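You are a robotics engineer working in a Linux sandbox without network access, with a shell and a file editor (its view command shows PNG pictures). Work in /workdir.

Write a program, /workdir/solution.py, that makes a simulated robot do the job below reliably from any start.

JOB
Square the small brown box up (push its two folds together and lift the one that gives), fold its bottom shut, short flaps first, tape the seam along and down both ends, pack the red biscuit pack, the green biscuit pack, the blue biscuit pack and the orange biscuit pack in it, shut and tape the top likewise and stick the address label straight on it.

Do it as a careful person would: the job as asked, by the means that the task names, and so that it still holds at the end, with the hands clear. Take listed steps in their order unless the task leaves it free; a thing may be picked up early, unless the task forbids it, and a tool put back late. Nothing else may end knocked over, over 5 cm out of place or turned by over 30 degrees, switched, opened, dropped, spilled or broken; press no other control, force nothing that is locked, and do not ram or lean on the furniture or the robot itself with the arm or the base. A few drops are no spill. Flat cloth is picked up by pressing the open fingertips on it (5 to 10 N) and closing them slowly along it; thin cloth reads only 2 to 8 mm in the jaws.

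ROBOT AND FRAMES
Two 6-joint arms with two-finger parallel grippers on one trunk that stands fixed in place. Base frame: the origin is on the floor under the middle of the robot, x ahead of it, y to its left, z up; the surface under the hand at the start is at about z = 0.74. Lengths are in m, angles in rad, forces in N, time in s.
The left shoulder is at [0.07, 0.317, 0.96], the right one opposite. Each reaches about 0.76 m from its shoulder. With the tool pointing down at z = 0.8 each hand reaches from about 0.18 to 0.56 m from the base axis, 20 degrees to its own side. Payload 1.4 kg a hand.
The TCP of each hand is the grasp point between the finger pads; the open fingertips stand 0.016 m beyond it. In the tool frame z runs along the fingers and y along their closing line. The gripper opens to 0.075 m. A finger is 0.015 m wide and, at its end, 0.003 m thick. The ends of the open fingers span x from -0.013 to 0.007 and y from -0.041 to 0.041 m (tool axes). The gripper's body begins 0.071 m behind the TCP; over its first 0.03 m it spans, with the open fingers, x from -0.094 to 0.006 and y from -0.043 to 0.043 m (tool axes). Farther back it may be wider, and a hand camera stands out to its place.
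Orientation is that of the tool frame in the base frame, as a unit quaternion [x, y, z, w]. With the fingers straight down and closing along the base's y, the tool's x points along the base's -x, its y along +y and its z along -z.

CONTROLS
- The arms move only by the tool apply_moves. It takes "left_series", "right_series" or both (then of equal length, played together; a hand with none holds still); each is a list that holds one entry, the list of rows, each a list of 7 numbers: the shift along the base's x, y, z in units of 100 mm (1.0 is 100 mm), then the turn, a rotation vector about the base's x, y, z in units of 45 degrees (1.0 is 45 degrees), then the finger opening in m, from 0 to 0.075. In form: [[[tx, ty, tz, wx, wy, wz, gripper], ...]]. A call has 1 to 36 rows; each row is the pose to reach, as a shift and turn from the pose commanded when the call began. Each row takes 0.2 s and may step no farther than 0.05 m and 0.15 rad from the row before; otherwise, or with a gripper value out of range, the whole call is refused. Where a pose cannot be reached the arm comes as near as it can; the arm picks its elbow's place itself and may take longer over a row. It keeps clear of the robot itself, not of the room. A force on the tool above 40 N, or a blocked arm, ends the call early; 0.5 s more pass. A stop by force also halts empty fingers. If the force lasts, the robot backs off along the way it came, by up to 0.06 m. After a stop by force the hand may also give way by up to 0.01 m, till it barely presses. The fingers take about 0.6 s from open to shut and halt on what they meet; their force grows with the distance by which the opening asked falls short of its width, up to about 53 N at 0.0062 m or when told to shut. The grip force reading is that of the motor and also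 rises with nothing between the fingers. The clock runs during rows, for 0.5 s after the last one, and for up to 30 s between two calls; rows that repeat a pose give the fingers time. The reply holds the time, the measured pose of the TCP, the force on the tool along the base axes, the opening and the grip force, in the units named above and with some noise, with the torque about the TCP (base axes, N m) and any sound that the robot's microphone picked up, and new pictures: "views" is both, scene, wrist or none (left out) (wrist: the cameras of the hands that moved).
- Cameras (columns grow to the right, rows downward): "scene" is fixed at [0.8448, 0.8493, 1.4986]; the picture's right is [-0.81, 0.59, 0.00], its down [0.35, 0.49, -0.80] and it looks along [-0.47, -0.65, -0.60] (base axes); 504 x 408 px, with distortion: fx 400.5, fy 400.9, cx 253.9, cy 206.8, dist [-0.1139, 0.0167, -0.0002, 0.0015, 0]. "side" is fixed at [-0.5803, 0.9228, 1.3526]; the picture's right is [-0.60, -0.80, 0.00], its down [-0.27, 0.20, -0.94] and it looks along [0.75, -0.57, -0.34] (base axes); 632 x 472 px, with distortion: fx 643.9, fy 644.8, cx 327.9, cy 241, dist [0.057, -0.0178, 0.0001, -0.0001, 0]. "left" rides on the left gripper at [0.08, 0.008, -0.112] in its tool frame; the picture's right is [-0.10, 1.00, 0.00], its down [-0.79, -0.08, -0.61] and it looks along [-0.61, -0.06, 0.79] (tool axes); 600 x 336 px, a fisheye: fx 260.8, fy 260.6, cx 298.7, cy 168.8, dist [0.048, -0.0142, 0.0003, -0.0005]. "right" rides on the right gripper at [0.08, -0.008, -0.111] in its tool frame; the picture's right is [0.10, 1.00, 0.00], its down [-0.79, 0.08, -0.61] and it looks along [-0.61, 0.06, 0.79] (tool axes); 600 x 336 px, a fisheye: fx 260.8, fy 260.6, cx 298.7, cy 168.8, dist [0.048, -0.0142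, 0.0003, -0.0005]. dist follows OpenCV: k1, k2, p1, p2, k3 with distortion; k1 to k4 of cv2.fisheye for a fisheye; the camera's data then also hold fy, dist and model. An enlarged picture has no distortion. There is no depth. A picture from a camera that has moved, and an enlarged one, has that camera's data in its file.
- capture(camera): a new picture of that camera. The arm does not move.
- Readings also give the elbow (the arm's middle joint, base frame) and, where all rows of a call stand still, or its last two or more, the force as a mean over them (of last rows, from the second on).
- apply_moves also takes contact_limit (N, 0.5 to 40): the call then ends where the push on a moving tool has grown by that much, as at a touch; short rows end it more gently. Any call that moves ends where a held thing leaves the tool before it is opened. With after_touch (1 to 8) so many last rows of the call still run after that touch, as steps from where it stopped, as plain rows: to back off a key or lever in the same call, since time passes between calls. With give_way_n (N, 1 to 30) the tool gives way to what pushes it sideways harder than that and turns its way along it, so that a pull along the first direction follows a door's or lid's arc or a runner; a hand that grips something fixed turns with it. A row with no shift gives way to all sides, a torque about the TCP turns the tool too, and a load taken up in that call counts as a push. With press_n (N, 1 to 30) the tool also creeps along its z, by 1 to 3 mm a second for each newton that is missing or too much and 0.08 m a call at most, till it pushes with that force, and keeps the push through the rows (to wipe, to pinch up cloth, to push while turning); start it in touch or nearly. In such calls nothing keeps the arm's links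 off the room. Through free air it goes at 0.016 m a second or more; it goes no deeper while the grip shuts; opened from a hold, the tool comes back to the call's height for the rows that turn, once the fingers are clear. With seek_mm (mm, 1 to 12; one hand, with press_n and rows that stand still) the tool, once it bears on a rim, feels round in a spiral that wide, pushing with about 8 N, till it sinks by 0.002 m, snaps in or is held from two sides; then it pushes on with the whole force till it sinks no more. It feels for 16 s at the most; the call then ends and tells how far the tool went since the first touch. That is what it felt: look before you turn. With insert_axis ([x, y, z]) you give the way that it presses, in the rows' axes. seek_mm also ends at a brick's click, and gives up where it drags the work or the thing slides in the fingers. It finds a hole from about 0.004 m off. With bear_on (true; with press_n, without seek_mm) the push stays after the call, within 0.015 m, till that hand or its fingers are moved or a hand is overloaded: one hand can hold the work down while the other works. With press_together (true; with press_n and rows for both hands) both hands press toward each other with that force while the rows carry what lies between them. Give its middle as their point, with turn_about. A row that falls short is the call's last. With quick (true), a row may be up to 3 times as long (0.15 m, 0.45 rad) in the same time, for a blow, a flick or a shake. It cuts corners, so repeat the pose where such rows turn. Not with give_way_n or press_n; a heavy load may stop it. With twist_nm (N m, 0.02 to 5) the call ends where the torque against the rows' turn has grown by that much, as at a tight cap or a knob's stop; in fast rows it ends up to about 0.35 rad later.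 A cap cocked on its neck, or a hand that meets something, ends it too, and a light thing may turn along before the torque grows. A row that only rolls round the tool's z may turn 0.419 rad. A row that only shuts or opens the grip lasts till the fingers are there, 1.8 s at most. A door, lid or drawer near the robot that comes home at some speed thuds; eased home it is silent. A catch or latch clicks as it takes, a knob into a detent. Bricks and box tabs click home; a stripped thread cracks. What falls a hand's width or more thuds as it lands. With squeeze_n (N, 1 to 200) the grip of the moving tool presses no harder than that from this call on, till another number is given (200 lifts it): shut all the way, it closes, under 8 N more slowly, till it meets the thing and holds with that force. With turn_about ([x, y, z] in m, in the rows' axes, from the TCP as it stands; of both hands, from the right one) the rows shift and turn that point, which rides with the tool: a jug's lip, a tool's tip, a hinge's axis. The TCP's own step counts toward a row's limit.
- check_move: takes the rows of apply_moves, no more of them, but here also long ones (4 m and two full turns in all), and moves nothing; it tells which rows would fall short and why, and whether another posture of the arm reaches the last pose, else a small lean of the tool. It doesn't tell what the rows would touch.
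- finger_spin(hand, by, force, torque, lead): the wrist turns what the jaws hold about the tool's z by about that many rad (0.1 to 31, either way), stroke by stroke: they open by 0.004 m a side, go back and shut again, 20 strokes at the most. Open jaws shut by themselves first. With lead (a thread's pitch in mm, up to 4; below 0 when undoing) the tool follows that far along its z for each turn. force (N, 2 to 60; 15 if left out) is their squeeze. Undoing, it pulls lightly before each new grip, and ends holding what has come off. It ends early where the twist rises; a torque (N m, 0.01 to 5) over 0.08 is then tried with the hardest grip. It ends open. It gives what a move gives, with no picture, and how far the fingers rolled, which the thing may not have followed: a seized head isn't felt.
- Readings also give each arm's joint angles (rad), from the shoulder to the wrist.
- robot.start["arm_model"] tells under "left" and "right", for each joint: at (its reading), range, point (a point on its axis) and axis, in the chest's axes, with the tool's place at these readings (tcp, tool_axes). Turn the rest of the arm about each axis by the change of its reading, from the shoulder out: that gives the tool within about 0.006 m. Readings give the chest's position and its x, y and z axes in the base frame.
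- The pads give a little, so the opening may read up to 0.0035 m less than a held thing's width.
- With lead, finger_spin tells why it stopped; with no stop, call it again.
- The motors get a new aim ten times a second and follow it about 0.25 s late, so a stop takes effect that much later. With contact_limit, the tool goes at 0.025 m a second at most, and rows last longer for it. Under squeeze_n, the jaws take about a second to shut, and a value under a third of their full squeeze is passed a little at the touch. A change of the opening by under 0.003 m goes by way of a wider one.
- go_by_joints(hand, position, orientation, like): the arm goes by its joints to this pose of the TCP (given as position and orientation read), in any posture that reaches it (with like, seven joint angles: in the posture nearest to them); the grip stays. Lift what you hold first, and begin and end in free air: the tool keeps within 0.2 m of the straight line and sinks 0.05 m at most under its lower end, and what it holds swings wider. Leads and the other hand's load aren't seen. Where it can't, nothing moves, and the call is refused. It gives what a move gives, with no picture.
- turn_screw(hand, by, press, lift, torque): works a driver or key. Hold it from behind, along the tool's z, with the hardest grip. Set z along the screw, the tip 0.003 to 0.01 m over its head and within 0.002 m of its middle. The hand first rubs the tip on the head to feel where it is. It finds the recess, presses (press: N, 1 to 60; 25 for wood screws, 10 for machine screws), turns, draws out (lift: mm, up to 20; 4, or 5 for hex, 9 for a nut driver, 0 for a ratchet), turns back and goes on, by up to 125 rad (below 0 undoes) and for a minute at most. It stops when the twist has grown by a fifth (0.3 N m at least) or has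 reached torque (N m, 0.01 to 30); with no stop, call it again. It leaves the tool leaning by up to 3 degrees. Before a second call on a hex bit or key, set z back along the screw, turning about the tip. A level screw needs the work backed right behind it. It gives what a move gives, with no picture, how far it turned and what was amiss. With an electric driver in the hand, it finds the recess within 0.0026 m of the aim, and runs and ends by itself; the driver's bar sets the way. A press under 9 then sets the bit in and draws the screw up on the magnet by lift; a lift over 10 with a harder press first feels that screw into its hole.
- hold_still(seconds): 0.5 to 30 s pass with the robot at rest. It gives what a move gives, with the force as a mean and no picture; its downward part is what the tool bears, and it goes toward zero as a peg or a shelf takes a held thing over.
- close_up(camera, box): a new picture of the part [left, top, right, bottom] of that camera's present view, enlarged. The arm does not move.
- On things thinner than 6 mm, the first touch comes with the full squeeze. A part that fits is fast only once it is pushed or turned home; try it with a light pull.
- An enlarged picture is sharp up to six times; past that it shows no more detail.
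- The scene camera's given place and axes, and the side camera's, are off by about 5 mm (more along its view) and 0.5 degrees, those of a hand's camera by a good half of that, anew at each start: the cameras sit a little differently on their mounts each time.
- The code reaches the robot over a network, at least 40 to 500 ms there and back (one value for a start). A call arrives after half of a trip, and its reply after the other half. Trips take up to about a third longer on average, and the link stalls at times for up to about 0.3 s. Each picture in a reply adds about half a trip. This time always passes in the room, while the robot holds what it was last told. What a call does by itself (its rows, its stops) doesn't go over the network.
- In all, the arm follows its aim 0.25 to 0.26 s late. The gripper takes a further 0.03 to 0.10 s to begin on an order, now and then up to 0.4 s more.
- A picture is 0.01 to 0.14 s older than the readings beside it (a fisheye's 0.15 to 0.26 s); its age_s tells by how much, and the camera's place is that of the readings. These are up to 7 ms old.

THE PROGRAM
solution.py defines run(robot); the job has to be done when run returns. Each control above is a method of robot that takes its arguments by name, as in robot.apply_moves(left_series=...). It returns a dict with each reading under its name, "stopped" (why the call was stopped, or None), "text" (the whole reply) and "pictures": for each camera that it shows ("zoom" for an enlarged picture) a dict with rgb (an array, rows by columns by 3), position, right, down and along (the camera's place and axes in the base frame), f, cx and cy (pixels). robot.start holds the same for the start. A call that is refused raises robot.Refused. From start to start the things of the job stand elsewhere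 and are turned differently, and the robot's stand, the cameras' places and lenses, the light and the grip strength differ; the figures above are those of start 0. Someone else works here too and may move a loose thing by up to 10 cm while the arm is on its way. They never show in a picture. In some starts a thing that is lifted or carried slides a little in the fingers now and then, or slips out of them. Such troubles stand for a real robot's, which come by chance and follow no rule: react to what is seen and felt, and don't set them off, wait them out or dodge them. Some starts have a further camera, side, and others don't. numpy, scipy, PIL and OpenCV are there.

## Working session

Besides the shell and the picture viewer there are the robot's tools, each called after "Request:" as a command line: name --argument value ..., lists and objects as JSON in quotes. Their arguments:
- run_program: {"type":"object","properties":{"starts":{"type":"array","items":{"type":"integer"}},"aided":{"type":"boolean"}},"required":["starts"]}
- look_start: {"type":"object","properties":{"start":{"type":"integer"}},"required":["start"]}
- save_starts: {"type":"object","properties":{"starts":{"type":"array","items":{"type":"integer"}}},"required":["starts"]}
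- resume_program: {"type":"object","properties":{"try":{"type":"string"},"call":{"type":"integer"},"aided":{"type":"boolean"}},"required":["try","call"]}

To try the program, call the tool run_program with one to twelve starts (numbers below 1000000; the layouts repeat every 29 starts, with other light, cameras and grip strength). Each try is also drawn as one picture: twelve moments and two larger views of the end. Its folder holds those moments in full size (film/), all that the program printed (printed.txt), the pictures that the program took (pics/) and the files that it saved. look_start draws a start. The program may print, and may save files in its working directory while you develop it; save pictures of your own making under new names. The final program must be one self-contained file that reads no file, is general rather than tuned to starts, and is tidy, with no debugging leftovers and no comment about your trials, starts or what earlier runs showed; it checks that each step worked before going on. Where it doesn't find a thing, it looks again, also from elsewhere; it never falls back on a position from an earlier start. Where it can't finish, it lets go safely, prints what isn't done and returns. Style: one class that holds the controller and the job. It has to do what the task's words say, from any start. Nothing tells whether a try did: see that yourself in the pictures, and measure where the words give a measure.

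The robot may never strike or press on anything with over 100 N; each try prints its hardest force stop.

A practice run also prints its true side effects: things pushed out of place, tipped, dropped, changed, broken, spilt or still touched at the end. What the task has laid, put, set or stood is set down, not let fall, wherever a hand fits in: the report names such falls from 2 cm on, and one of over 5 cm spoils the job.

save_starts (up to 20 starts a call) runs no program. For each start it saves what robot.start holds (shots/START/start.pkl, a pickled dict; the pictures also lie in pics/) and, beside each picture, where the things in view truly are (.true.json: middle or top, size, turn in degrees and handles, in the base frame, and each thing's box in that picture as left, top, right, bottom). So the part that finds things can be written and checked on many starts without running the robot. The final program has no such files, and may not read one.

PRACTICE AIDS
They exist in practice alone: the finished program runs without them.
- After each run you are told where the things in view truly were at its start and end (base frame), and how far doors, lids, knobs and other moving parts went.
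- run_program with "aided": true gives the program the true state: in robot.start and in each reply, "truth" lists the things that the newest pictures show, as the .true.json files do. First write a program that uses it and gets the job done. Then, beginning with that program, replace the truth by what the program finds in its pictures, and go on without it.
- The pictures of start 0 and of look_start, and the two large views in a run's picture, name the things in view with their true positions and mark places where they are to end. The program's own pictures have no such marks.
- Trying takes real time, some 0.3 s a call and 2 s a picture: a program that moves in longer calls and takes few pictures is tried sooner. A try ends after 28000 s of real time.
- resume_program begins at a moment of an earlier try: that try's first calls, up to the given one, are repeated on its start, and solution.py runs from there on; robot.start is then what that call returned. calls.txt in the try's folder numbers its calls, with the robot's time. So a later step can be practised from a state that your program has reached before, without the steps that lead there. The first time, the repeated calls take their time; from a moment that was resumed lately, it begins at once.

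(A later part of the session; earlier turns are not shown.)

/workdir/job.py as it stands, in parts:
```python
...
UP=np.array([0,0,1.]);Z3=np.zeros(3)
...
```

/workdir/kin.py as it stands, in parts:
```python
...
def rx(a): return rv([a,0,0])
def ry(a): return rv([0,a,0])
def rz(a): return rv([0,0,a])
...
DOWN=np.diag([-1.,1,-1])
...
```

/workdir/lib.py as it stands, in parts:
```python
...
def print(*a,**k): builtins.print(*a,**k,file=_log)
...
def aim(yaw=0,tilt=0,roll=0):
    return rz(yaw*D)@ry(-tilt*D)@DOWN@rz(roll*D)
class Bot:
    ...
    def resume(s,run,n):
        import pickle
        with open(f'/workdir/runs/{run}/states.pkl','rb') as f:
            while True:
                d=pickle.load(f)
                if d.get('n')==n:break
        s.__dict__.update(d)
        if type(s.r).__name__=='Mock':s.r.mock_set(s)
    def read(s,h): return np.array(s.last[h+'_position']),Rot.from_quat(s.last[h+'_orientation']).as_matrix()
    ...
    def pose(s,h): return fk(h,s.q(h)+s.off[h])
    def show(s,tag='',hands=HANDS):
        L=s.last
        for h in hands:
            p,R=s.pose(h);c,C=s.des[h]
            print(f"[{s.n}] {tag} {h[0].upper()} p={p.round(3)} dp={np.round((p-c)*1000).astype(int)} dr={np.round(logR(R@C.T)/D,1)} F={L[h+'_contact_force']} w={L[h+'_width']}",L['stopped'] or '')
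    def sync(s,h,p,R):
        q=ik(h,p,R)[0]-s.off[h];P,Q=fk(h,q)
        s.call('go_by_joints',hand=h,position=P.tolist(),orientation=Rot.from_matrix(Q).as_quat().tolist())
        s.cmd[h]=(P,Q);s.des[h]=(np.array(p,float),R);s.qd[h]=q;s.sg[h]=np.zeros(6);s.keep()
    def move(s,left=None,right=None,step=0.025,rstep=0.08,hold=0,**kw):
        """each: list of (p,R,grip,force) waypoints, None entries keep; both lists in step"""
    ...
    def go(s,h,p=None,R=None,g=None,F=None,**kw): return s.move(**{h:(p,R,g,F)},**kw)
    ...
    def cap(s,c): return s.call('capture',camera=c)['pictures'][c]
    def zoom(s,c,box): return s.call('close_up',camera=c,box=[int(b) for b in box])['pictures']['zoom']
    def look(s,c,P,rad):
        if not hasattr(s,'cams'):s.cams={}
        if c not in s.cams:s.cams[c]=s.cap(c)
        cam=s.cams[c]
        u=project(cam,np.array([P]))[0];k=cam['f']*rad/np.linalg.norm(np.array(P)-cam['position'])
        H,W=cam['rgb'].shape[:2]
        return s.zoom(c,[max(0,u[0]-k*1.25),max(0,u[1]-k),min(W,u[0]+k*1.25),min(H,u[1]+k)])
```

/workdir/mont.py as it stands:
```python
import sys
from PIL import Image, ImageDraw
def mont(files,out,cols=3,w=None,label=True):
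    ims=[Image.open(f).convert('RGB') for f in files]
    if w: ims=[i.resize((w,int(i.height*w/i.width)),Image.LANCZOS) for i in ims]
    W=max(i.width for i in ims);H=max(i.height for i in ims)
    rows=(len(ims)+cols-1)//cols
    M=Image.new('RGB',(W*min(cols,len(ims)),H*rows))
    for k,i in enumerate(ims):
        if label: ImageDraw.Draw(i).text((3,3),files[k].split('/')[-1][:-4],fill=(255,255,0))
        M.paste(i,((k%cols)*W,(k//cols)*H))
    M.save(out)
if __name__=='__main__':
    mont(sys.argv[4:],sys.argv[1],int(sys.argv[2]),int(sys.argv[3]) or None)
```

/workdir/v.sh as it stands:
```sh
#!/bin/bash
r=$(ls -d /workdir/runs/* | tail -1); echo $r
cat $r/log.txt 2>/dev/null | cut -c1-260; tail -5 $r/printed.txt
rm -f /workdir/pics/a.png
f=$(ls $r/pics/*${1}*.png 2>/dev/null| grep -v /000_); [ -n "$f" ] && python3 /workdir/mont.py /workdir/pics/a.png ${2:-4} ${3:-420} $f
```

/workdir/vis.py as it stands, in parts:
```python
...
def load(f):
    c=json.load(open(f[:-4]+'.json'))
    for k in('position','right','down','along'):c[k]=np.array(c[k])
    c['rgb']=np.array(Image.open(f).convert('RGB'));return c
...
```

```bash
cd /workdir; for r in 002_start0 003_start8 004_start8 005_start1; do echo $r; ls runs/$r/pics | tr '\n' ' '; echo; done; python3 - <<'E'
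import json,glob
for s in (0,3,8):
  T={}
  for f in glob.glob(f'shots/{s}/pics/*.true.json'):
    for t in json.load(open(f))['things']: T[t['name']]=t
  for n,t in T.items():
    if 'flap' not in n and 'wall' not in n and 'biscuit' not in n: print(s,{k:v for k,v in t.items() if k!='box'})
E
```

```text
002_start0
000_left.json 000_left.png 000_right.json 000_right.png 000_scene.json 000_scene.png 000_side.json 000_side.png 001_zoom.json 001_zoom.png 002_zoom.json 002_zoom.png 003_zoom.json 003_zoom.png 004_zoom.json 004_zoom.png 005_zoom.json 005_zoom.png 006_zoom.json 006_zoom.png 007_zoom.json 007_zoom.png 008_zoom.json 008_zoom.png 009_zoom.json 009_zoom.png 010_zoom.json 010_zoom.png 
003_start8
000_left.json 000_left.png 000_right.json 000_right.png 000_scene.json 000_scene.png 000_side.json 000_side.png 001_right.json 001_right.png 002_zoom.json 002_zoom.png 003_right.json 003_right.png 004_right.json 004_right.png 006_zoom.json 006_zoom.png 007_right.json 007_right.png 008_zoom.json 008_zoom.png 
004_start8
000_left.json 000_left.png 000_right.json 000_right.png 000_scene.json 000_scene.png 000_side.json 000_side.png 001_zoom.json 001_zoom.png 002_zoom.json 002_zoom.png 003_right.json 003_right.png 004_right.json 004_right.png 005_right.json 005_right.png 007_right.json 007_right.png 007_scene.json 007_scene.png 008_zoom.json 008_zoom.png 009_right.json 009_right.png 009_scene.json 009_scene.png 010_left.json 010_left.png 011_zoom.json 011_zoom.png 
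005_start1
000_left.json 000_left.png 000_right.json 000_right.png 000_scene.json 000_scene.png 000_side.json 000_side.png 001_left.json 001_left.png 001_right.json 001_right.png 001_scene.json 001_scene.png 004_left.json 004_left.png 004_right.json 004_right.png 004_scene.json 004_scene.png 005_zoom.json 005_zoom.png 006_left.json 006_left.png 006_right.json 006_right.png 006_scene.json 006_scene.png 008_zoom.json 008_zoom.png 010_zoom.json 010_zoom.png 012_zoom.json 012_zoom.png 015_zoom.json 015_zoom.png 017_zoom.json 017_zoom.png 019_zoom.json 019_zoom.png 022_zoom.json 022_zoom.png 
0 {'name': 'small brown box inside', 'top': [0.544, 0.182, 0.818], 'size': [0.208, 0.138], 'yaw': 178.0}
0 {'name': 'address label', 'centre': [0.495, -0.437, 0.823], 'size': [0.076, 0.114, 0.0], 'yaw': -89.0, 'tilt': 0, 'foot_top_z': [0.822, 0.824]}
0 {'name': 'pack board', 'centre': [0.456, 0.477, 0.744], 'size': [0.2, 0.28, 0.008], 'yaw': 63.0, 'tilt': 0, 'foot_top_z': [0.74, 0.748]}
3 {'name': 'small brown box', 'centre': [0.419, 0.136, 0.742], 'size': [0.22, 0.096, 0.004], 'yaw': -91.0, 'tilt': 0, 'foot_top_z': [0.74, 0.743]}
3 {'name': 'small brown box inside', 'top': [0.376, 0.136, 0.818], 'size': [0.208, 0.138], 'yaw': -91.0}
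3 {'name': 'address label', 'centre': [0.5, -0.435, 0.823], 'size': [0.076, 0.114, 0.0], 'yaw': -90.0, 'tilt': 0, 'foot_top_z': [0.822, 0.824]}
3 {'name': 'pack board', 'centre': [0.408, 0.483, 0.744], 'size': [0.2, 0.28, 0.008], 'yaw': 21.0, 'tilt': 0, 'foot_top_z': [0.74, 0.748]}
8 {'name': 'small brown box', 'centre': [0.526, 0.084, 0.742], 'size': [0.22, 0.096, 0.004], 'yaw': -96.0, 'tilt': 0, 'foot_top_z': [0.74, 0.743]}
8 {'name': 'small brown box inside', 'top': [0.484, 0.088, 0.818], 'size': [0.208, 0.138], 'yaw': -96.0}
8 {'name': 'address label', 'centre': [0.523, -0.432, 0.823], 'size': [0.076, 0.114, 0.0], 'yaw': -89.0, 'tilt': 0, 'foot_top_z': [0.822, 0.824]}
8 {'name': 'tape board', 'centre': [0.477, -0.353, 0.744], 'size': [0.3, 0.34, 0.008], 'yaw': -89.0, 'tilt': 0, 'foot_top_z': [0.74, 0.748]}
8 {'name': 'red tape gun', 'centre': [0.475, -0.271, 0.777], 'size': [0.307, 0.125, 0.058], 'yaw': 6.0, 'tilt': 0, 'foot_top_z': [0.748, 0.806], 'handles': [[0.384, -0.297, 0.777]]}
8 {'name': 'label feeder', 'centre': [0.549, -0.432, 0.785], 'size': [0.12, 0.118, 0.075], 'yaw': -89.0, 'tilt': 0, 'foot_top_z': [0.748, 0.823]}
8 {'name': 'pack board', 'centre': [0.44, 0.493, 0.744], 'size': [0.2, 0.28, 0.008], 'yaw': -147.0, 'tilt': 0, 'foot_top_z': [0.74, 0.748]}
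```

```bash
cd /workdir; python3 mont.py pics/a.png 4 450 runs/003_start8/pics/00[1-8]*.png runs/004_start8/pics/00[1-9]*.png
```

```text
(no output)
```

View /workdir/pics/a.png

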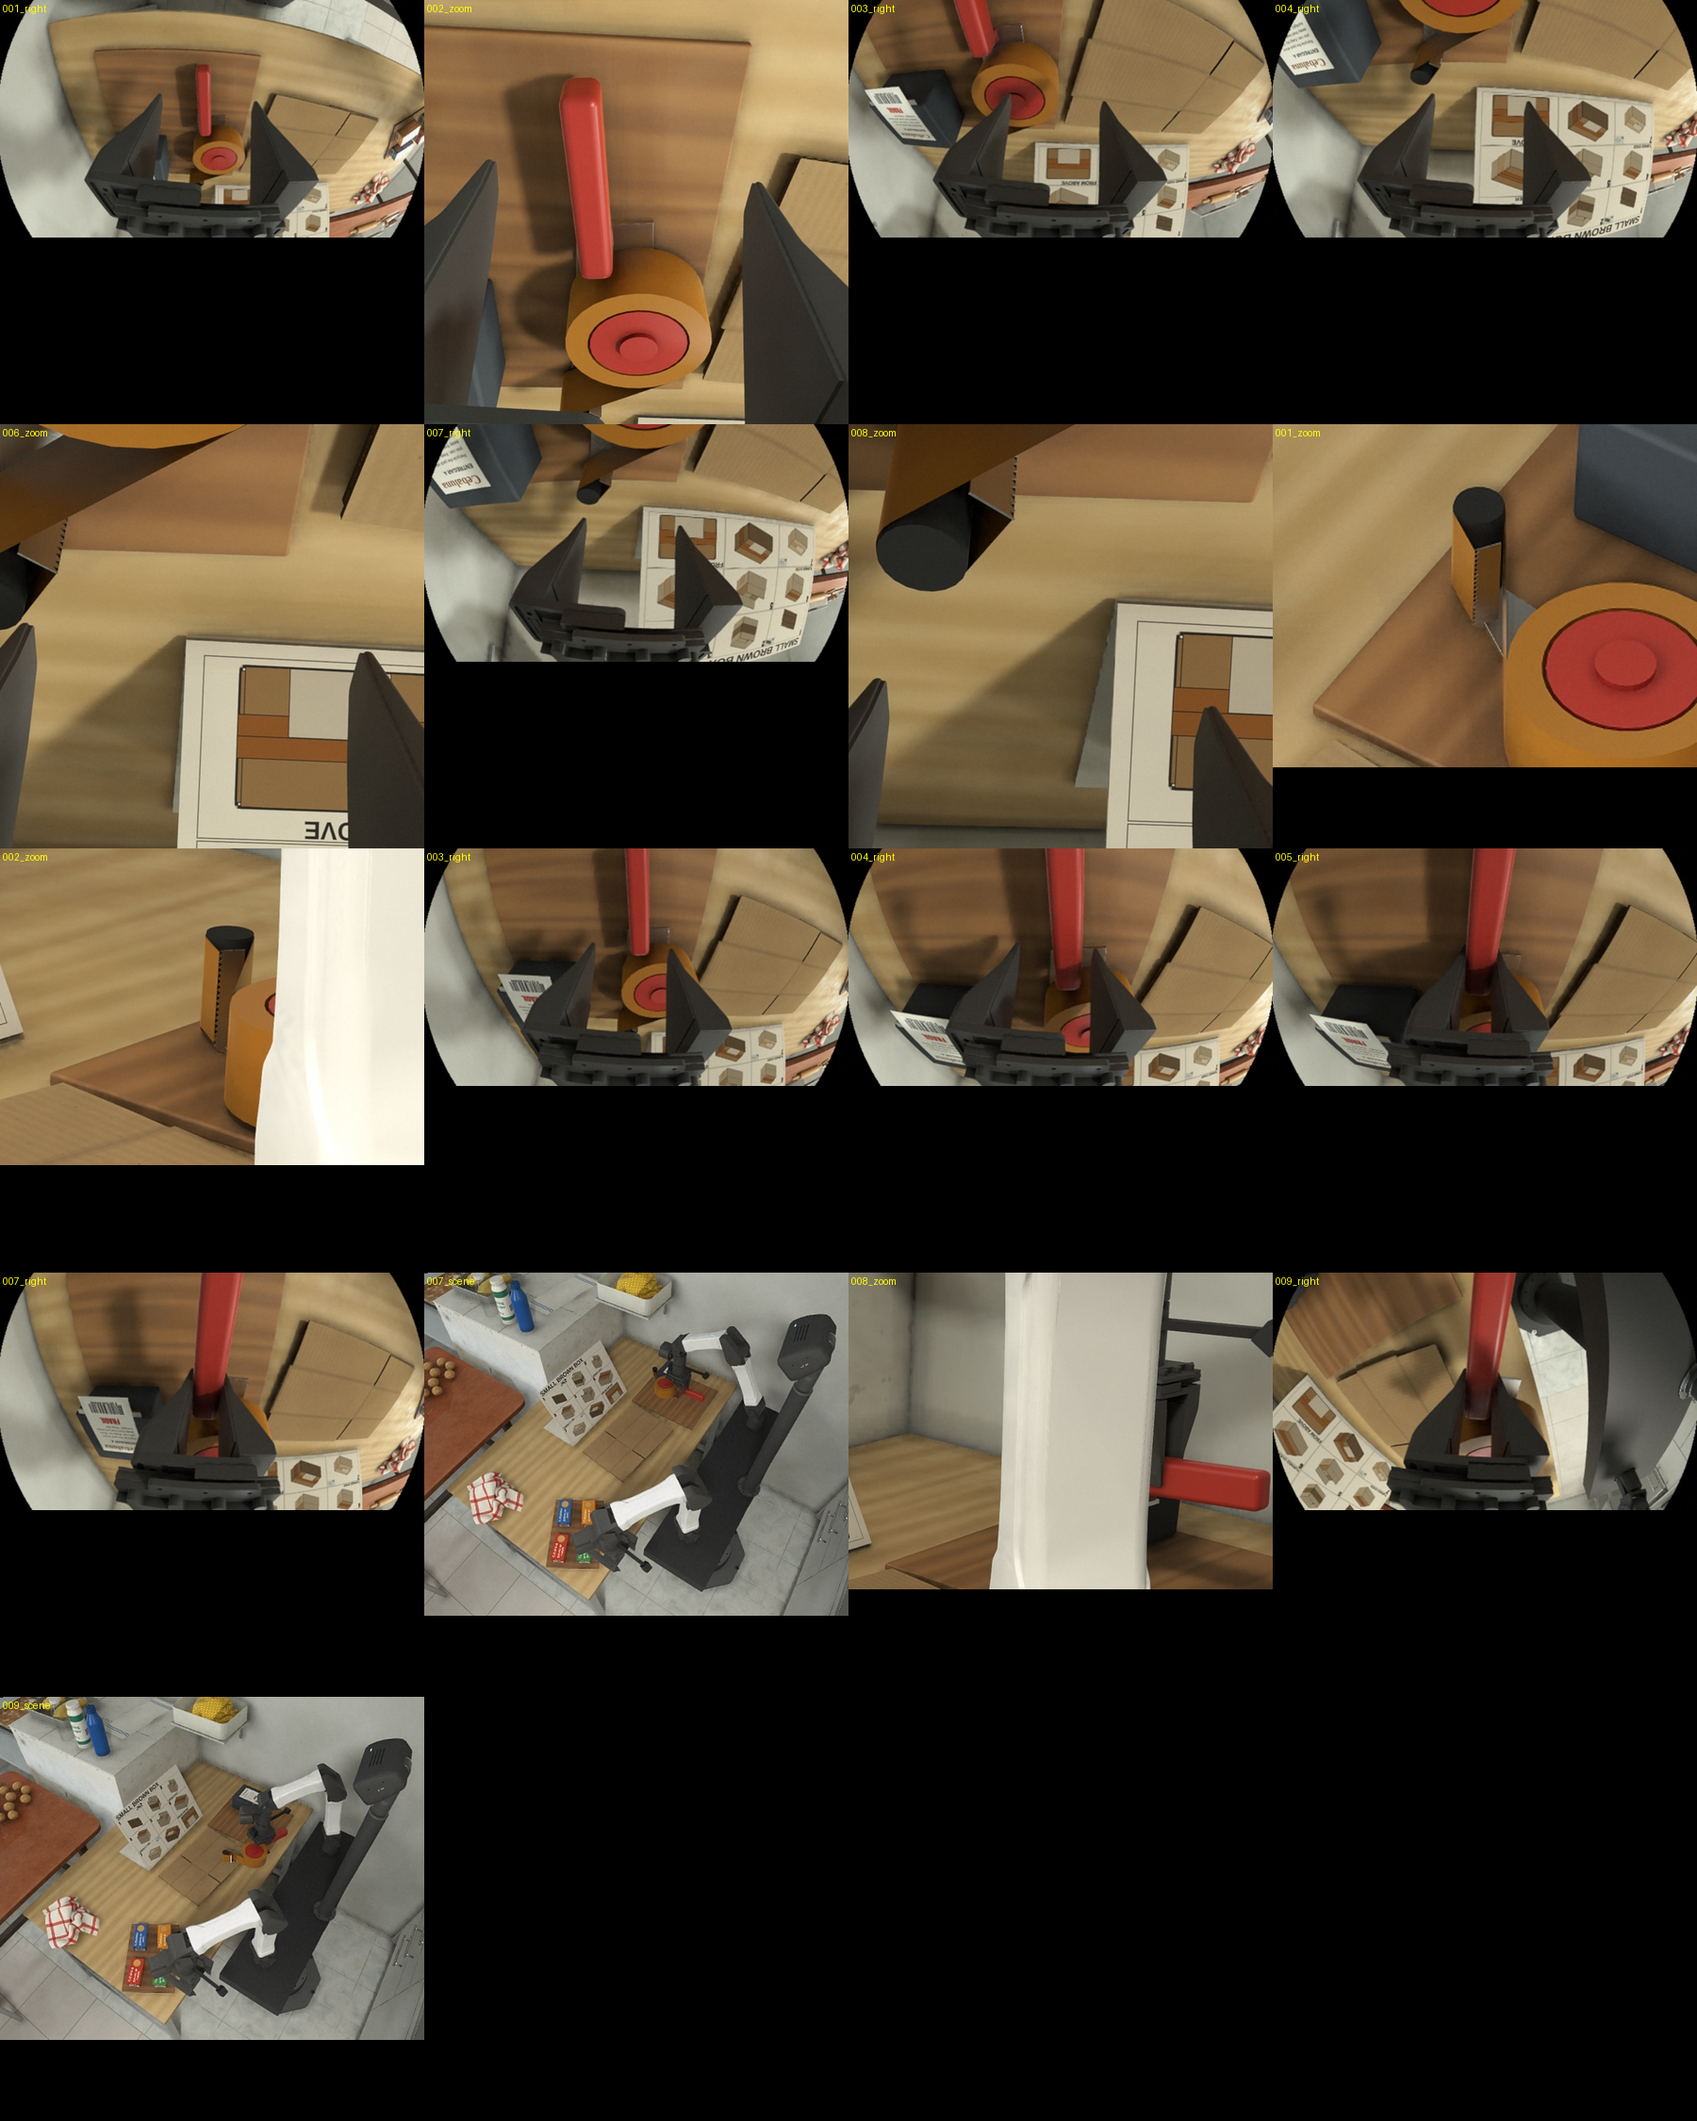

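```bash
cd /workdir; cat >> job.py <<'E'

ROLLER=np.array([.24,0,0])
def gunR(phi,head=0):
    """gun axes (u,v,w) upright, roller ahead and phi below level"""
    return rz(head*D)@ry(phi*D)@rx(90*D)
class Tape(Job):
    def gun_at(s):
        t=s.T['red tape gun'];return np.array(t['handles'][0]),rz((t['yaw']-getattr(s,'gyaw',0))*D)
    def held(s,p,R,at=ROLLER):
        """tool pose for the gun's point `at` at p with axes R"""
        g,G=s.G;return np.asarray(p)+R@(g-at),R@G
    def gun_now(s):
        p,R=s.pose('right');g,G=s.G;Rg=R@G.T;return p+Rg@(ROLLER-g),Rg
    def take_gun(s,beta=25,u=.035,w=-.004):
        s.go('right',[.36,-.3,.90],aim(0,20),views='wrist');t=s.T['red tape gun'];print(t)
        H=np.array(t['handles'][0]);c=np.array(t['centre'])-H
        yaw=np.arctan2(c[1],c[0])-np.arctan2(.0245,.0915);Rg=rz(yaw);print('yaw',yaw/D);s.home=(H,Rg)
        s.G=(np.array([u,0,w]),aim(0,beta));p,R=s.held(H,Rg,Z3)
        s.move(right=[(p-.06*R[:,2],R,.05),(p,)],step=.015,hold=1);s.show('at',['right'])
        s.go('right',g=0,hold=4);s.show('grip',['right']);s.cap('right');print(s.T['red tape gun'])
        s.load['right']=(4,s.G[1].T@(np.array([.115,.035,0])-s.G[0]))
        s.go('right',p+.1*UP,step=.015,views='wrist');s.show('lift',['right']);print(s.T['red tape gun'])
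E
cat > solution.py <<'E'
import sys,os
sys.path.insert(0,'/workdir')
from job import *
def run(robot):
    s=Tape(robot,3)
    if type(robot).__name__=='Mock':robot.truth['red tape gun']={'name':'red tape gun','centre':[.475,-.271,.777],'handles':[[.384,-.297,.777]],'yaw':6}
    s.sync('right',[.3,-.2,.9],aim(0,10));s.sync('left',[.36,.3,.9],aim(0,10))
    s.take_gun()
    y=-.05;hd=0
    def G(x,z,phi,F=0):return (*s.held([x,y,z],gunR(phi,hd)),0,-F*UP)
    def see(tag):
        p,R=s.gun_now();s.show(tag,['right']);print('   roller',p.round(3),'phi',round(np.arcsin(-R[2,0])/D,1),{k:v for k,v in s.T.get('red tape gun',{}).items() if k in('centre','handles','tilt','yaw')},[n for n in s.T if 'tape' in n])
        s.zoom('left',[170,0,430,190])
    s.move(right=[s.held([.58,-.2,.88],gunR(20,10)),G(.52,.84,60)],left=([.46,.10,.83],rx(-55*D)@rz(-90*D)@DOWN,.075),views='both');see('air')
    s.move(right=G(.52,.7645,60),step=.01);see('near')
    s.move(right=G(.52,.7595,60,4),step=.01);see('press')
    s.move(right=G(.47,.7595,60,4),step=.01,views='both');see('pull')
    s.move(right=G(.42,.7595,60,4),step=.01);see('pull')
    s.move(right=[G(.42,.7645,60,0),G(.42,.81,60)],step=.01,views='both');see('up')
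    for phi in (75,85):
        s.move(right=G(.42,.81,phi),step=.01);see(f'phi{phi}')
    s.move(right=G(.42,.85,85),step=.01,views='both');see('up2')
    s.look('scene',[.47,y,.8],.15)
E
python3 mock.py 3
```

```text
  !! margin right -0.013 [ 19.  16. 141. -34.  41. 119.] | before: [14] pull R p=[ 0.368 -0.045  0.944] dp=
  !! margin right -0.068 [ 22.   8. 153. -40.  43. 122.] | before: [16] pull R p=[ 0.315 -0.045  0.942] dp=
  !! margin right -0.076 [ 22.   1. 148. -33.  41. 122.] | before: [18] up R p=[ 0.321 -0.041  1.018] dp=[ 
  !! margin right -0.108 [ 18.   6. 127.   0.  33. 124.] | before: [20] phi75 R p=[ 0.367 -0.044  1.03 ] dp
  !! margin right -0.111 [ 16.  12. 117.  12.  30. 124.] | before: [22] phi85 R p=[ 0.401 -0.045  1.037] dp
  !! margin right -0.106 [ 16.  11. 112.  18.  29. 124.] | before: [24] up2 R p=[ 0.395 -0.046  1.092] dp=[
mock ok, time 26
```

```bash
cd /workdir; python3 - <<'E'
import re
s=open('solution.py').read()
s=s.replace("y=-.05;hd=0","y=-.05;hd=22").replace("s.held([x,y,z],gunR","s.held([x,y+(x-.47)*np.tan(hd*D),z],gunR").replace("[.46,.10,.83]","[.46,.12,.83]")
open('solution.py','w').write(s)
E
python3 mock.py 3
```

```text
  !! margin right -0.097 [12. 36. 67. 93. 28. 67.] | before: [24] up2 R p=[ 0.408 -0.068  1.079] dp=[
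mock ok, time 27
```

```bash
cd /workdir; sed -i 's/G(.42,.85,85)/G(.38,.83,80)/' solution.py; python3 mock.py 3
```

```text
mock ok, time 28
```

Request:
run_program --starts '[3]' --aided true

```text
start 3: the program ran to its end; ended at 36 s after 27 calls; force stops 0; side effects: tape gun is still touched; picture: runs/023_start3/film.png
truly, at the start (base frame, m): small brown box middle [0.419, 0.136, 0.742], turned -91.0 degrees; red biscuit pack middle [0.389, 0.399, 0.767], turned 106.0 degrees; small brown box inside top [0.376, 0.136, 0.818], turned -91.0 degrees; green biscuit pack middle [0.478, 0.433, 0.767], turned 109.0 degrees; blue biscuit pack middle [0.338, 0.533, 0.767], turned 112.0 degrees; orange biscuit pack middle [0.427, 0.567, 0.767], turned 115.0 degrees; address label middle [0.5, -0.435, 0.823], turned -90.0 degrees; small brown box back bottom flap middle [0.331, -0.014, 0.751], turned to 0.0 degrees (shut 90.0, open 0.0); small brown box front bottom flap middle [0.332, 0.136, 0.742], turned to 0.1 degrees (shut 90.0, open 0.0); small brown box left bottom flap middle [0.336, 0.171, 0.748], turned to 0.0 degrees (shut 90.0, open 0.0); small brown box back wall middle [0.417, -0.014, 0.751], turned to 178.0 degrees (shut 90.0, open 0.0); small brown box left wall middle [0.419, 0.171, 0.748], turned to 2.0 degrees (shut 90.0, open 0.0); small brown box back top flap middle [0.504, -0.015, 0.751], turned to 0.0 degrees (shut 90.0, open 0.0); small brown box front top flap middle [0.505, 0.135, 0.742], turned to 0.1 degrees (shut 90.0, open 0.0); small brown box left top flap middle [0.501, 0.17, 0.748], turned to 0.0 degrees (shut 90.0, open 0.0); pack board middle [0.408, 0.483, 0.744], turned 21.0 degrees
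truly, at the end (base frame, m): small brown box middle [0.419, 0.136, 0.742], turned -90.0 degrees; red biscuit pack middle [0.389, 0.399, 0.767], turned 106.0 degrees; small brown box inside top [0.376, 0.136, 0.818], turned -90.0 degrees; green biscuit pack middle [0.478, 0.433, 0.767], turned 109.0 degrees; blue biscuit pack middle [0.338, 0.533, 0.767], turned 112.0 degrees; orange biscuit pack middle [0.427, 0.567, 0.767], turned 115.0 degrees; address label middle [0.5, -0.435, 0.823], turned -90.0 degrees; red tape gun middle [0.375, -0.084, 0.974], turned 21.0 degrees; small brown box front top flap middle [0.505, 0.135, 0.742], turned to 0.1 degrees (shut 90.0, open 0.0); small brown box left top flap middle [0.501, 0.17, 0.748], turned to 0.0 degrees (shut 90.0, open 0.0); small brown box left wall middle [0.419, 0.171, 0.748], turned to 2.0 degrees (shut 90.0, open 0.0); small brown box front bottom flap middle [0.332, 0.136, 0.742], turned to 0.1 degrees (shut 90.0, open 0.0); small brown box left bottom flap middle [0.336, 0.171, 0.748], turned to 0.0 degrees (shut 90.0, open 0.0); small brown box back wall middle [0.417, -0.014, 0.751], turned to 178.0 degrees (shut 90.0, open 0.0); small brown box back top flap middle [0.504, -0.015, 0.751], turned to 0.4 degrees (shut 90.0, open 0.0); small brown box back bottom flap middle [0.331, -0.013, 0.751], turned to 0.0 degrees (shut 90.0, open 0.0)
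truly, parts that move: small brown box back bottom flap turns from 90 (shut) to 0 (open) degrees: 0 at the start, 0 to 0 on the way, 0 at the end; small brown box front bottom flap turns from 90 (shut) to 0 (open) degrees: 0.1 at the start, 0.1 to 0.1 on the way, 0.1 at the end; small brown box left bottom flap turns from 90 (shut) to 0 (open) degrees: 0 at the start, 0 to 0 on the way, 0 at the end; small brown box back wall turns from 90 (shut) to 0 (open) degrees: 178 at the start, 178 to 178 on the way, 178 at the end; small brown box left wall turns from 90 (shut) to 0 (open) degrees: 2 at the start, 2 to 2 on the way, 2 at the end; small brown box back top flap turns from 90 (shut) to 0 (open) degrees: 0 at the start, 0 to 0.4 on the way, 0.4 at the end; small brown box front top flap turns from 90 (shut) to 0 (open) degrees: 0.1 at the start, 0.1 to 0.1 on the way, 0.1 at the end; small brown box left top flap turns from 90 (shut) to 0 (open) degrees: 0 at the start, 0 to 0 on the way, 0 at the end
```

```bash
cd /workdir; ./v.sh zoom 4 450
```

```text
/workdir/runs/023_start3
{'name': 'red tape gun', 'centre': [0.454, -0.273, 0.777], 'size': [0.307, 0.125, 0.058], 'yaw': 5.0, 'tilt': 0, 'foot_top_z': [0.748, 0.806], 'handles': [[0.362, -0.298, 0.777]]}
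yaw 0.2125463494943289
[4] at R p=[ 0.397 -0.295  0.773] dp=[0 3 0] dr=[ 0.3 -0.   0.6] F=[-5.4, -1.0, 2.4] w=0.0502 
[5] grip R p=[ 0.399 -0.295  0.774] dp=[2 3 1] dr=[ 0.2 -0.4  0.7] F=[-4.6, -0.5, 3.1] w=0.0219 
{'name': 'red tape gun', 'centre': [0.456, -0.27, 0.777], 'size': [0.307, 0.125, 0.058], 'yaw': 1.0, 'tilt': 0, 'foot_top_z': [0.748, 0.807], 'handles': [[0.362, -0.289, 0.777]]}
[7] lift R p=[ 0.4   -0.295  0.873] dp=[3 3 0] dr=[ 0.3 -0.4  0.6] F=[-0.3, -0.8, -7.9] w=0.0219 
{'name': 'red tape gun', 'centre': [0.456, -0.27, 0.873], 'size': [0.307, 0.125, 0.058], 'yaw': 1.0, 'tilt': 0, 'foot_top_z': [0.843, 0.903], 'handles': [[0.363, -0.289, 0.873]]}
[8] air R p=[ 0.423 -0.065  1.02 ] dp=[-1  0  3] dr=[ 0.8 -1.4  0.4] F=[-8.9, 1.8, -3.5] w=0.0219 
   roller [ 0.523 -0.027  0.846] phi 58.4 {'centre': [0.466, -0.046, 0.982], 'yaw': 24.0, 'tilt': 90, 'handles': [[0.409, -0.071, 1.054]]} ['red tape gun']
[10] near R p=[ 0.424 -0.064  0.948] dp=[1 1 6] dr=[ 0.4 -1.2  0. ] F=[1.6, -0.3, 0.7] w=0.0219 
   roller [ 0.525 -0.028  0.773] phi 58.8 {'centre': [0.467, -0.046, 0.911], 'yaw': 23.0, 'tilt': 90, 'handles': [[0.41, -0.07, 0.983]]} ['red tape gun']
[12] press R p=[ 0.427 -0.063  0.944] dp=[4 2 7] dr=[ 1.1 -2.9  0.2] F=[-1.4, -0.9, 4.5] w=0.0219 
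   roller [ 0.532 -0.025  0.773] phi 56.9 {'centre': [0.471, -0.044, 0.909], 'yaw': 23.0, 'tilt': 90, 'handles': [[0.412, -0.07, 0.98]]} ['red tape gun']
[14] pull R p=[ 0.379 -0.083  0.94 ] dp=[6 2 2] dr=[ 2.5 -6.9  1.1] F=[6.5, 0.7, -0.6] w=0.0219 
   roller [ 0.496 -0.039  0.777] phi 52.7 {'centre': [0.424, -0.061, 0.906], 'yaw': 24.0, 'tilt': 90, 'handles': [[0.361, -0.09, 0.972]]} ['red tape gun']
[16] pull R p=[ 0.328 -0.104  0.939] dp=[4 1 2] dr=[ 2.2 -5.8  0.9] F=[6.6, 0.1, -0.4] w=0.0219 
   roller [ 0.441 -0.061  0.774] phi 53.8 {'centre': [0.374, -0.084, 0.906], 'yaw': 24.0, 'tilt': 90, 'handles': [[0.311, -0.112, 0.972]]} ['red tape gun']
[18] up R p=[ 0.325 -0.106  0.985] dp=[ 1 -1 -2] dr=[ 0.5 -1.1  0.5] F=[-0.4, 0.8, -7.4] w=0.0219 
   roller [ 0.424 -0.068  0.81 ] phi 58.8 {'centre': [0.367, -0.087, 0.946], 'yaw': 24.0, 'tilt': 90, 'handles': [[0.31, -0.112, 1.018]]} ['red tape gun']
[20] phi75 R p=[ 0.372 -0.086  1.009] dp=[2 0 1] dr=[ 0.6 -0.9 -0.1] F=[-7.5, 0.4, -4.3] w=0.0219 
   roller [ 0.425 -0.068  0.812] phi 73.9 {'centre': [0.406, -0.073, 0.961], 'yaw': 23.0, 'tilt': 90, 'handles': [[0.368, -0.089, 1.047]]} ['red tape gun']
[22] phi85 R p=[ 0.403 -0.073  1.016] dp=[1 0 1] dr=[ 0.4 -1.1 -0.2] F=[-9.3, -2.1, -5.1] w=0.0219 
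   roller [ 0.425 -0.068  0.812] phi 83.9 {'centre': [0.43, -0.063, 0.963], 'yaw': 19.0, 'tilt': 90, 'handles': [[0.406, -0.072, 1.055]]} ['red tape gun']
[24] up2 R p=[ 0.346 -0.096  1.027] dp=[ 1  0 -5] dr=[ 0.2 -1.   0.6] F=[9.6, 0.6, -3.8] w=0.0219 
   roller [ 0.384 -0.085  0.826] phi 79.0 {'centre': [0.376, -0.083, 0.975], 'yaw': 22.0, 'tilt': 90, 'handles': [[0.345, -0.096, 1.064]]} ['red tape gun']
```

View /workdir/pics/a.png

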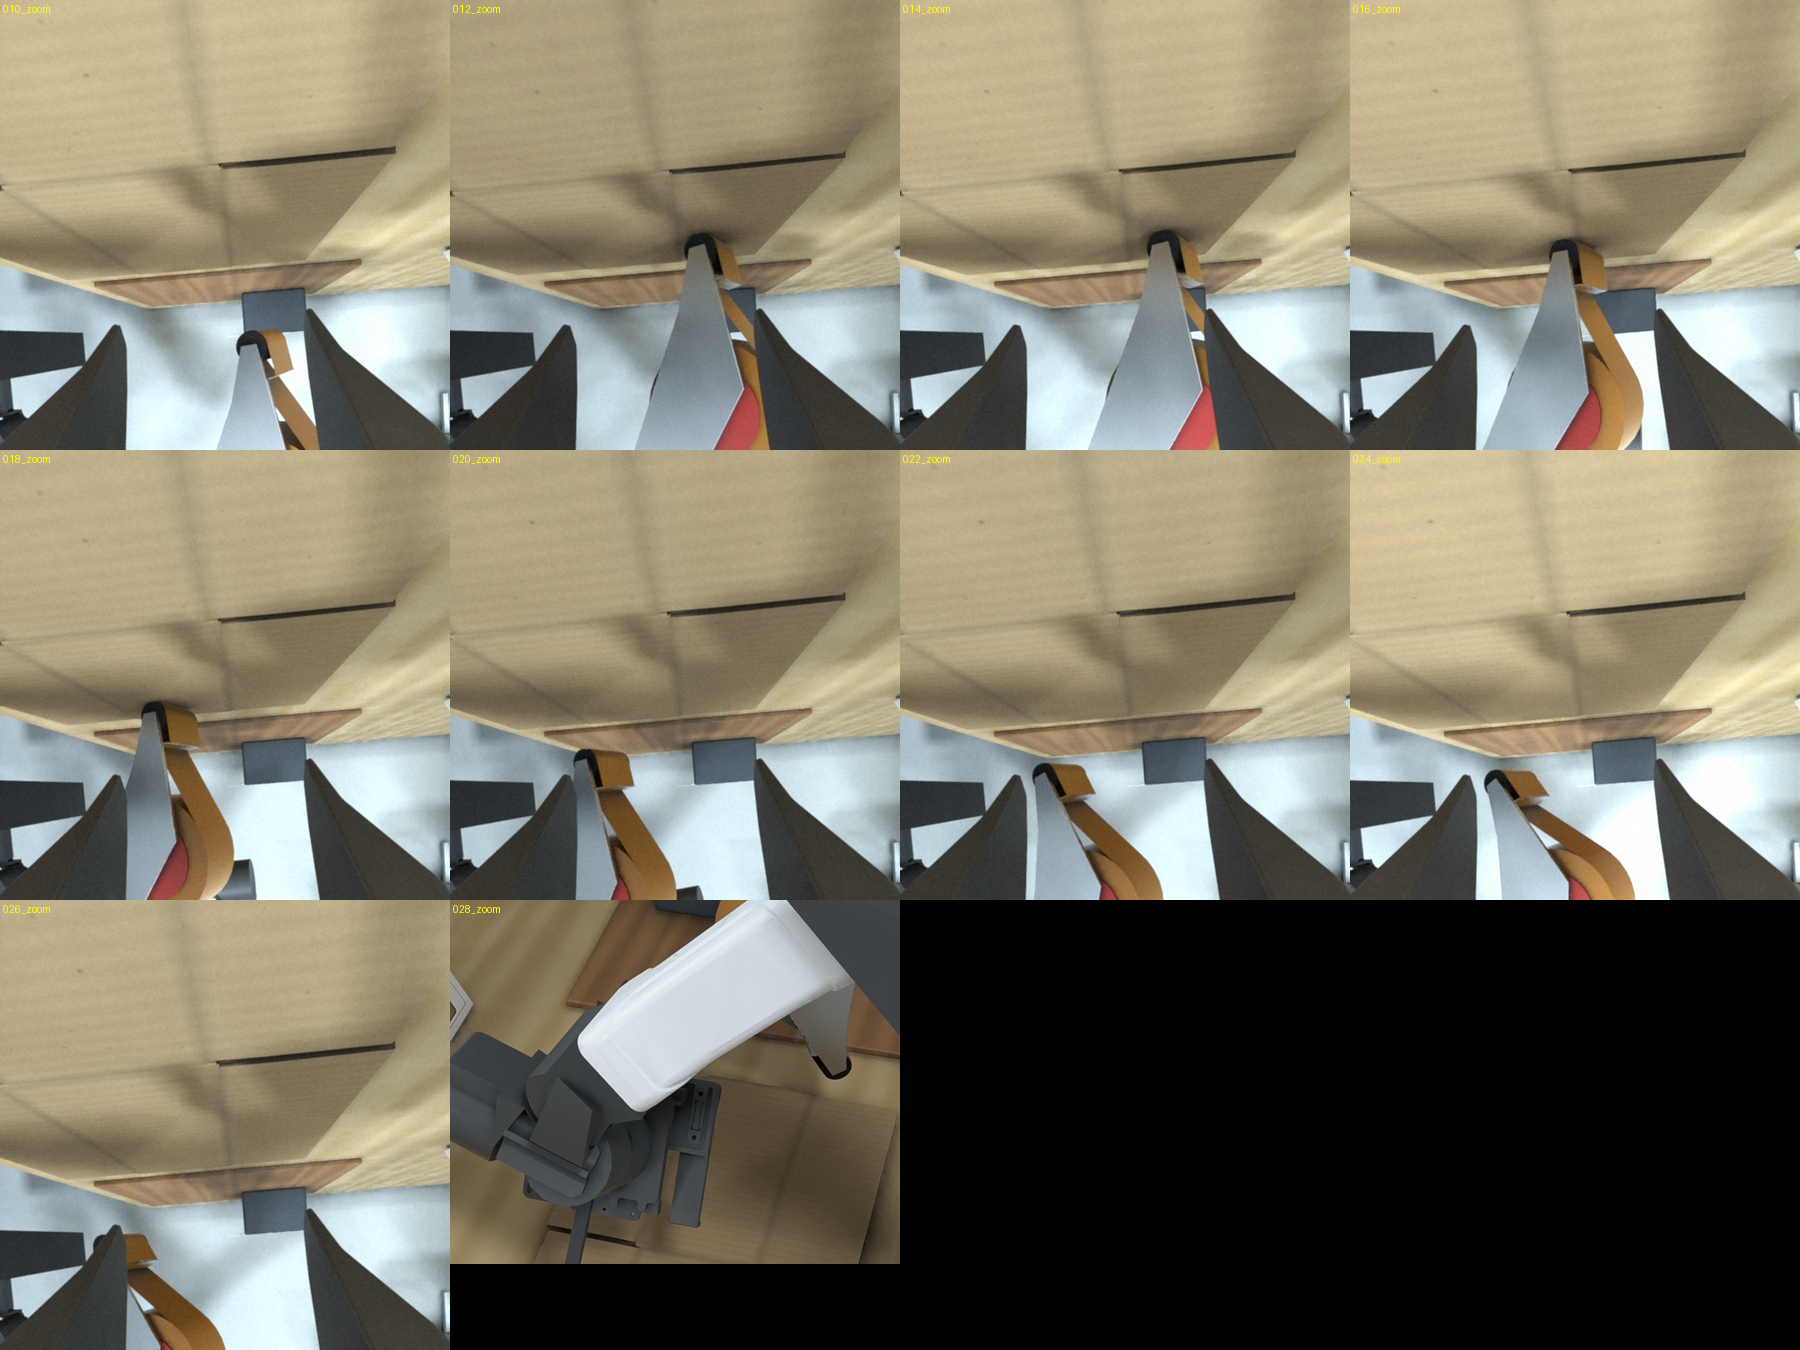

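```bash
cd /workdir; cat > solution.py <<'E'
import sys,os
sys.path.insert(0,'/workdir')
from job import *
def run(robot):
    s=Tape(robot,3);s.resume('023_start3',8)
    y=-.05;hd=22
    def G(x,z,phi,F=0):return (*s.held([x,y+(x-.47)*np.tan(hd*D),z],gunR(phi,hd)),0,-F*UP)
    def see(tag):
        p,R=s.gun_now();s.show(tag,['right']);print('   roller',p.round(3),'phi',round(np.arcsin(-R[2,0])/D,1))
        s.zoom('left',[200,30,400,170])
    for phi,F in ((60,12),(90,5),(90,12),(105,10)):
        x=.47 if phi<100 else .42
        s.move(right=[G(x,.80,phi),G(x,.77,phi)],step=.015)
        s.move(right=G(x,.765,phi,F),step=.01,hold=4);see(f'press {phi} {F}')
        s.move(right=G(x-.06,.765,phi,F),step=.008);see('pull')
        s.move(right=[G(x-.06,.77,phi,0),G(x-.06,.80,phi)],step=.01);see('up')
E
python3 mock.py 3
```

```text
  !! margin right -0.285 [ 14.  64.  31. 104.  28.  72.] | before: [17] press 90 5 R p=[ 0.474 -0.044  0.95
  !! margin right -0.142 [14. 62. 42. 92. 30. 72.] | before: [17] press 90 5 R p=[ 0.474 -0.044  0.95
  !! margin right -0.091 [14. 60. 49. 88. 32. 69.] | before: [19] pull R p=[ 0.408 -0.075  0.965] dp=
  !! margin right -0.019 [12. 41. 70. 89. 29. 66.] | before: [21] up R p=[ 0.412 -0.071  1.033] dp=[ 
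  !! margin right -0.285 [ 14.  64.  31. 104.  26.  72.] | before: [24] press 90 12 R p=[ 0.468 -0.049  0.9
  !! margin right -0.147 [14. 62. 42. 92. 29. 72.] | before: [24] press 90 12 R p=[ 0.468 -0.049  0.9
  !! margin right -0.091 [14. 62. 50. 86. 37. 69.] | before: [26] pull R p=[ 0.404 -0.081  0.932] dp=
  !! margin right -0.019 [12. 41. 70. 89. 29. 66.] | before: [28] up R p=[ 0.412 -0.071  1.033] dp=[ 
  !! margin right -0.636 [ 14.  76.  12. 124.  31.  75.] | before: [31] press 105 10 R p=[ 0.509 -0.04   0.
  !! margin right -0.568 [ 14.  80.  12. 117.  33.  75.] | before: [31] press 105 10 R p=[ 0.509 -0.04   0.
  !! margin right -0.424 [ 14.  72.  32. 106.  39.  73.] | before: [33] pull R p=[ 0.405 -0.08   0.934] dp=
  !! margin right -0.251 [ 12.  47.  63. 102.  32.  70.] | before: [35] up R p=[ 0.433 -0.068  1.008] dp=[2
mock ok, time 33
```

```bash
cd /workdir; sed -i 's/((60,12),(90,5),(90,12),(105,10))/((60,12),(40,8),(85,5),(85,12))/; s/x=.47 if phi<100 else .42/x=.5 if phi<80 else .40/' solution.py; python3 mock.py 3
```

```text
mock ok, time 33
```

Request:
resume_program --try "023_start3" --call 8 --aided true

```text
start 3: the program ran to its end; ended at 56 s after 28 calls; force stops 0; side effects: tape gun is still touched; picture: runs/024_start3/film.png
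truly, at the start (base frame, m): small brown box middle [0.419, 0.136, 0.742], turned -91.0 degrees; red biscuit pack middle [0.389, 0.399, 0.767], turned 106.0 degrees; small brown box inside top [0.376, 0.136, 0.818], turned -91.0 degrees; green biscuit pack middle [0.478, 0.433, 0.767], turned 109.0 degrees; blue biscuit pack middle [0.338, 0.533, 0.767], turned 112.0 degrees; orange biscuit pack middle [0.427, 0.567, 0.767], turned 115.0 degrees; address label middle [0.5, -0.435, 0.823], turned -90.0 degrees; small brown box back bottom flap middle [0.331, -0.014, 0.751], turned to 0.0 degrees (shut 90.0, open 0.0); small brown box front bottom flap middle [0.332, 0.136, 0.742], turned to 0.1 degrees (shut 90.0, open 0.0); small brown box left bottom flap middle [0.336, 0.171, 0.748], turned to 0.0 degrees (shut 90.0, open 0.0); small brown box back wall middle [0.417, -0.014, 0.751], turned to 178.0 degrees (shut 90.0, open 0.0); small brown box left wall middle [0.419, 0.171, 0.748], turned to 2.0 degrees (shut 90.0, open 0.0); small brown box back top flap middle [0.504, -0.015, 0.751], turned to 0.0 degrees (shut 90.0, open 0.0); small brown box front top flap middle [0.505, 0.135, 0.742], turned to 0.1 degrees (shut 90.0, open 0.0); small brown box left top flap middle [0.501, 0.17, 0.748], turned to 0.0 degrees (shut 90.0, open 0.0); pack board middle [0.408, 0.483, 0.744], turned 21.0 degrees
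truly, at the end (base frame, m): small brown box middle [0.419, 0.136, 0.742], turned -91.0 degrees; red biscuit pack middle [0.389, 0.399, 0.767], turned 106.0 degrees; small brown box inside top [0.376, 0.136, 0.818], turned -91.0 degrees; green biscuit pack middle [0.478, 0.433, 0.767], turned 109.0 degrees; blue biscuit pack middle [0.338, 0.533, 0.767], turned 112.0 degrees; orange biscuit pack middle [0.427, 0.567, 0.767], turned 115.0 degrees; address label middle [0.5, -0.435, 0.823], turned -90.0 degrees; red tape gun middle [0.347, -0.099, 0.942], turned -1.0 degrees; small brown box front top flap middle [0.505, 0.135, 0.742], turned to 0.1 degrees (shut 90.0, open 0.0); small brown box left top flap middle [0.501, 0.17, 0.748], turned to 0.0 degrees (shut 90.0, open 0.0); small brown box left wall middle [0.419, 0.171, 0.748], turned to 2.0 degrees (shut 90.0, open 0.0); small brown box front bottom flap middle [0.332, 0.136, 0.742], turned to 0.1 degrees (shut 90.0, open 0.0); small brown box back wall middle [0.417, -0.014, 0.751], turned to 178.0 degrees (shut 90.0, open 0.0); small brown box back top flap middle [0.504, -0.015, 0.751], turned to 0.4 degrees (shut 90.0, open 0.0); small brown box left bottom flap middle [0.336, 0.172, 0.748], turned to 0.0 degrees (shut 90.0, open 0.0); small brown box back bottom flap middle [0.331, -0.013, 0.751], turned to 0.4 degrees (shut 90.0, open 0.0)
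truly, parts that move: small brown box back bottom flap turns from 90 (shut) to 0 (open) degrees: 0 at the start, 0 to 0.4 on the way, 0.4 at the end; small brown box front bottom flap turns from 90 (shut) to 0 (open) degrees: 0.1 at the start, 0.1 to 0.1 on the way, 0.1 at the end; small brown box left bottom flap turns from 90 (shut) to 0 (open) degrees: 0 at the start, 0 to 0 on the way, 0 at the end; small brown box back wall turns from 90 (shut) to 0 (open) degrees: 178 at the start, 178 to 178 on the way, 178 at the end; small brown box left wall turns from 90 (shut) to 0 (open) degrees: 2 at the start, 2 to 2 on the way, 2 at the end; small brown box back top flap turns from 90 (shut) to 0 (open) degrees: 0 at the start, 0 to 0.4 on the way, 0.4 at the end; small brown box front top flap turns from 90 (shut) to 0 (open) degrees: 0.1 at the start, 0.1 to 0.1 on the way, 0.1 at the end; small brown box left top flap turns from 90 (shut) to 0 (open) degrees: 0 at the start, 0 to 0 on the way, 0 at the end
```

```bash
cd /workdir; ./v.sh zoom 3 450
```

```text
/workdir/runs/024_start3
[10] press 60 12 R p=[ 0.407 -0.073  0.935] dp=[ 4  0 -7] dr=[ 0.1 -7.8  1.7] F=[-0.1, 1.0, 8.4] w=0.0219 
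   roller [ 0.526 -0.035  0.773] phi 52.6
[12] pull R p=[ 0.353 -0.099  0.928] dp=[ 10  -2 -14] dr=[ -0.8 -12.6   2.2] F=[5.0, 1.7, 2.2] w=0.0219 
   roller [ 0.485 -0.062  0.776] phi 48.3
[14] up R p=[ 0.345 -0.099  0.972] dp=[ 2 -2 -5] dr=[-0.8 -1.7  0.6] F=[0.6, 0.3, -7.7] w=0.0219 
   roller [ 0.446 -0.065  0.797] phi 58.7
[17] press 40 8 R p=[ 0.356 -0.094  0.897] dp=[ 3 -1  0] dr=[ 1.9 -6.9  1.1] F=[0.5, 0.4, 4.0] w=0.0219 
   roller [ 0.517 -0.032  0.785] phi 32.9
[19] pull R p=[ 0.298 -0.118  0.892] dp=[ 5 -1 -4] dr=[ 0.4 -9.4  1.2] F=[4.0, 1.4, -3.1] w=0.0219 
   roller [ 0.463 -0.058  0.787] phi 31.1
[21] up R p=[ 0.293 -0.118  0.933] dp=[ 0 -1  1] dr=[ 1.2 -1.7  0.4] F=[-1.9, 1.8, -8.8] w=0.0219 
   roller [ 0.444 -0.059  0.807] phi 38.0
[24] press 85 5 R p=[ 0.38  -0.083  0.957] dp=[ -2  -2 -12] dr=[-1.9 -0.4  0.6] F=[1.3, -0.6, 2.4] w=0.0219 
   roller [ 0.4   -0.087  0.753] phi 85.0
[26] pull R p=[ 0.321 -0.106  0.957] dp=[ -1  -1 -12] dr=[-1.4 -1.3  1. ] F=[5.8, 0.9, -3.2] w=0.0219 
   roller [ 0.343 -0.108  0.754] phi 84.1
[28] up R p=[ 0.322 -0.107  0.999] dp=[ 0 -1 -5] dr=[-1.2 -1.1  1.2] F=[0.2, -0.3, -7.3] w=0.0219 
   roller [ 0.344 -0.108  0.795] phi 84.2
[31] press 85 12 R p=[ 0.382 -0.082  0.955] dp=[  0  -1 -14] dr=[-1.6  0.   0. ] F=[-2.2, 0.1, 7.7] w=0.0219 
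   roller [ 0.399 -0.085  0.751] phi 85.4
[33] pull R p=[ 0.32  -0.107  0.955] dp=[ -2  -2 -14] dr=[-2.1 -1.5  1.2] F=[6.5, 0.4, 3.4] w=0.0219 
   roller [ 0.344 -0.111  0.751] phi 83.9
[35] up R p=[ 0.322 -0.108  0.995] dp=[ 0 -2 -9] dr=[-1.7 -1.5  1.6] F=[0.0, 0.2, -7.2] w=0.0219 
   roller [ 0.345 -0.11   0.792] phi 83.8
```

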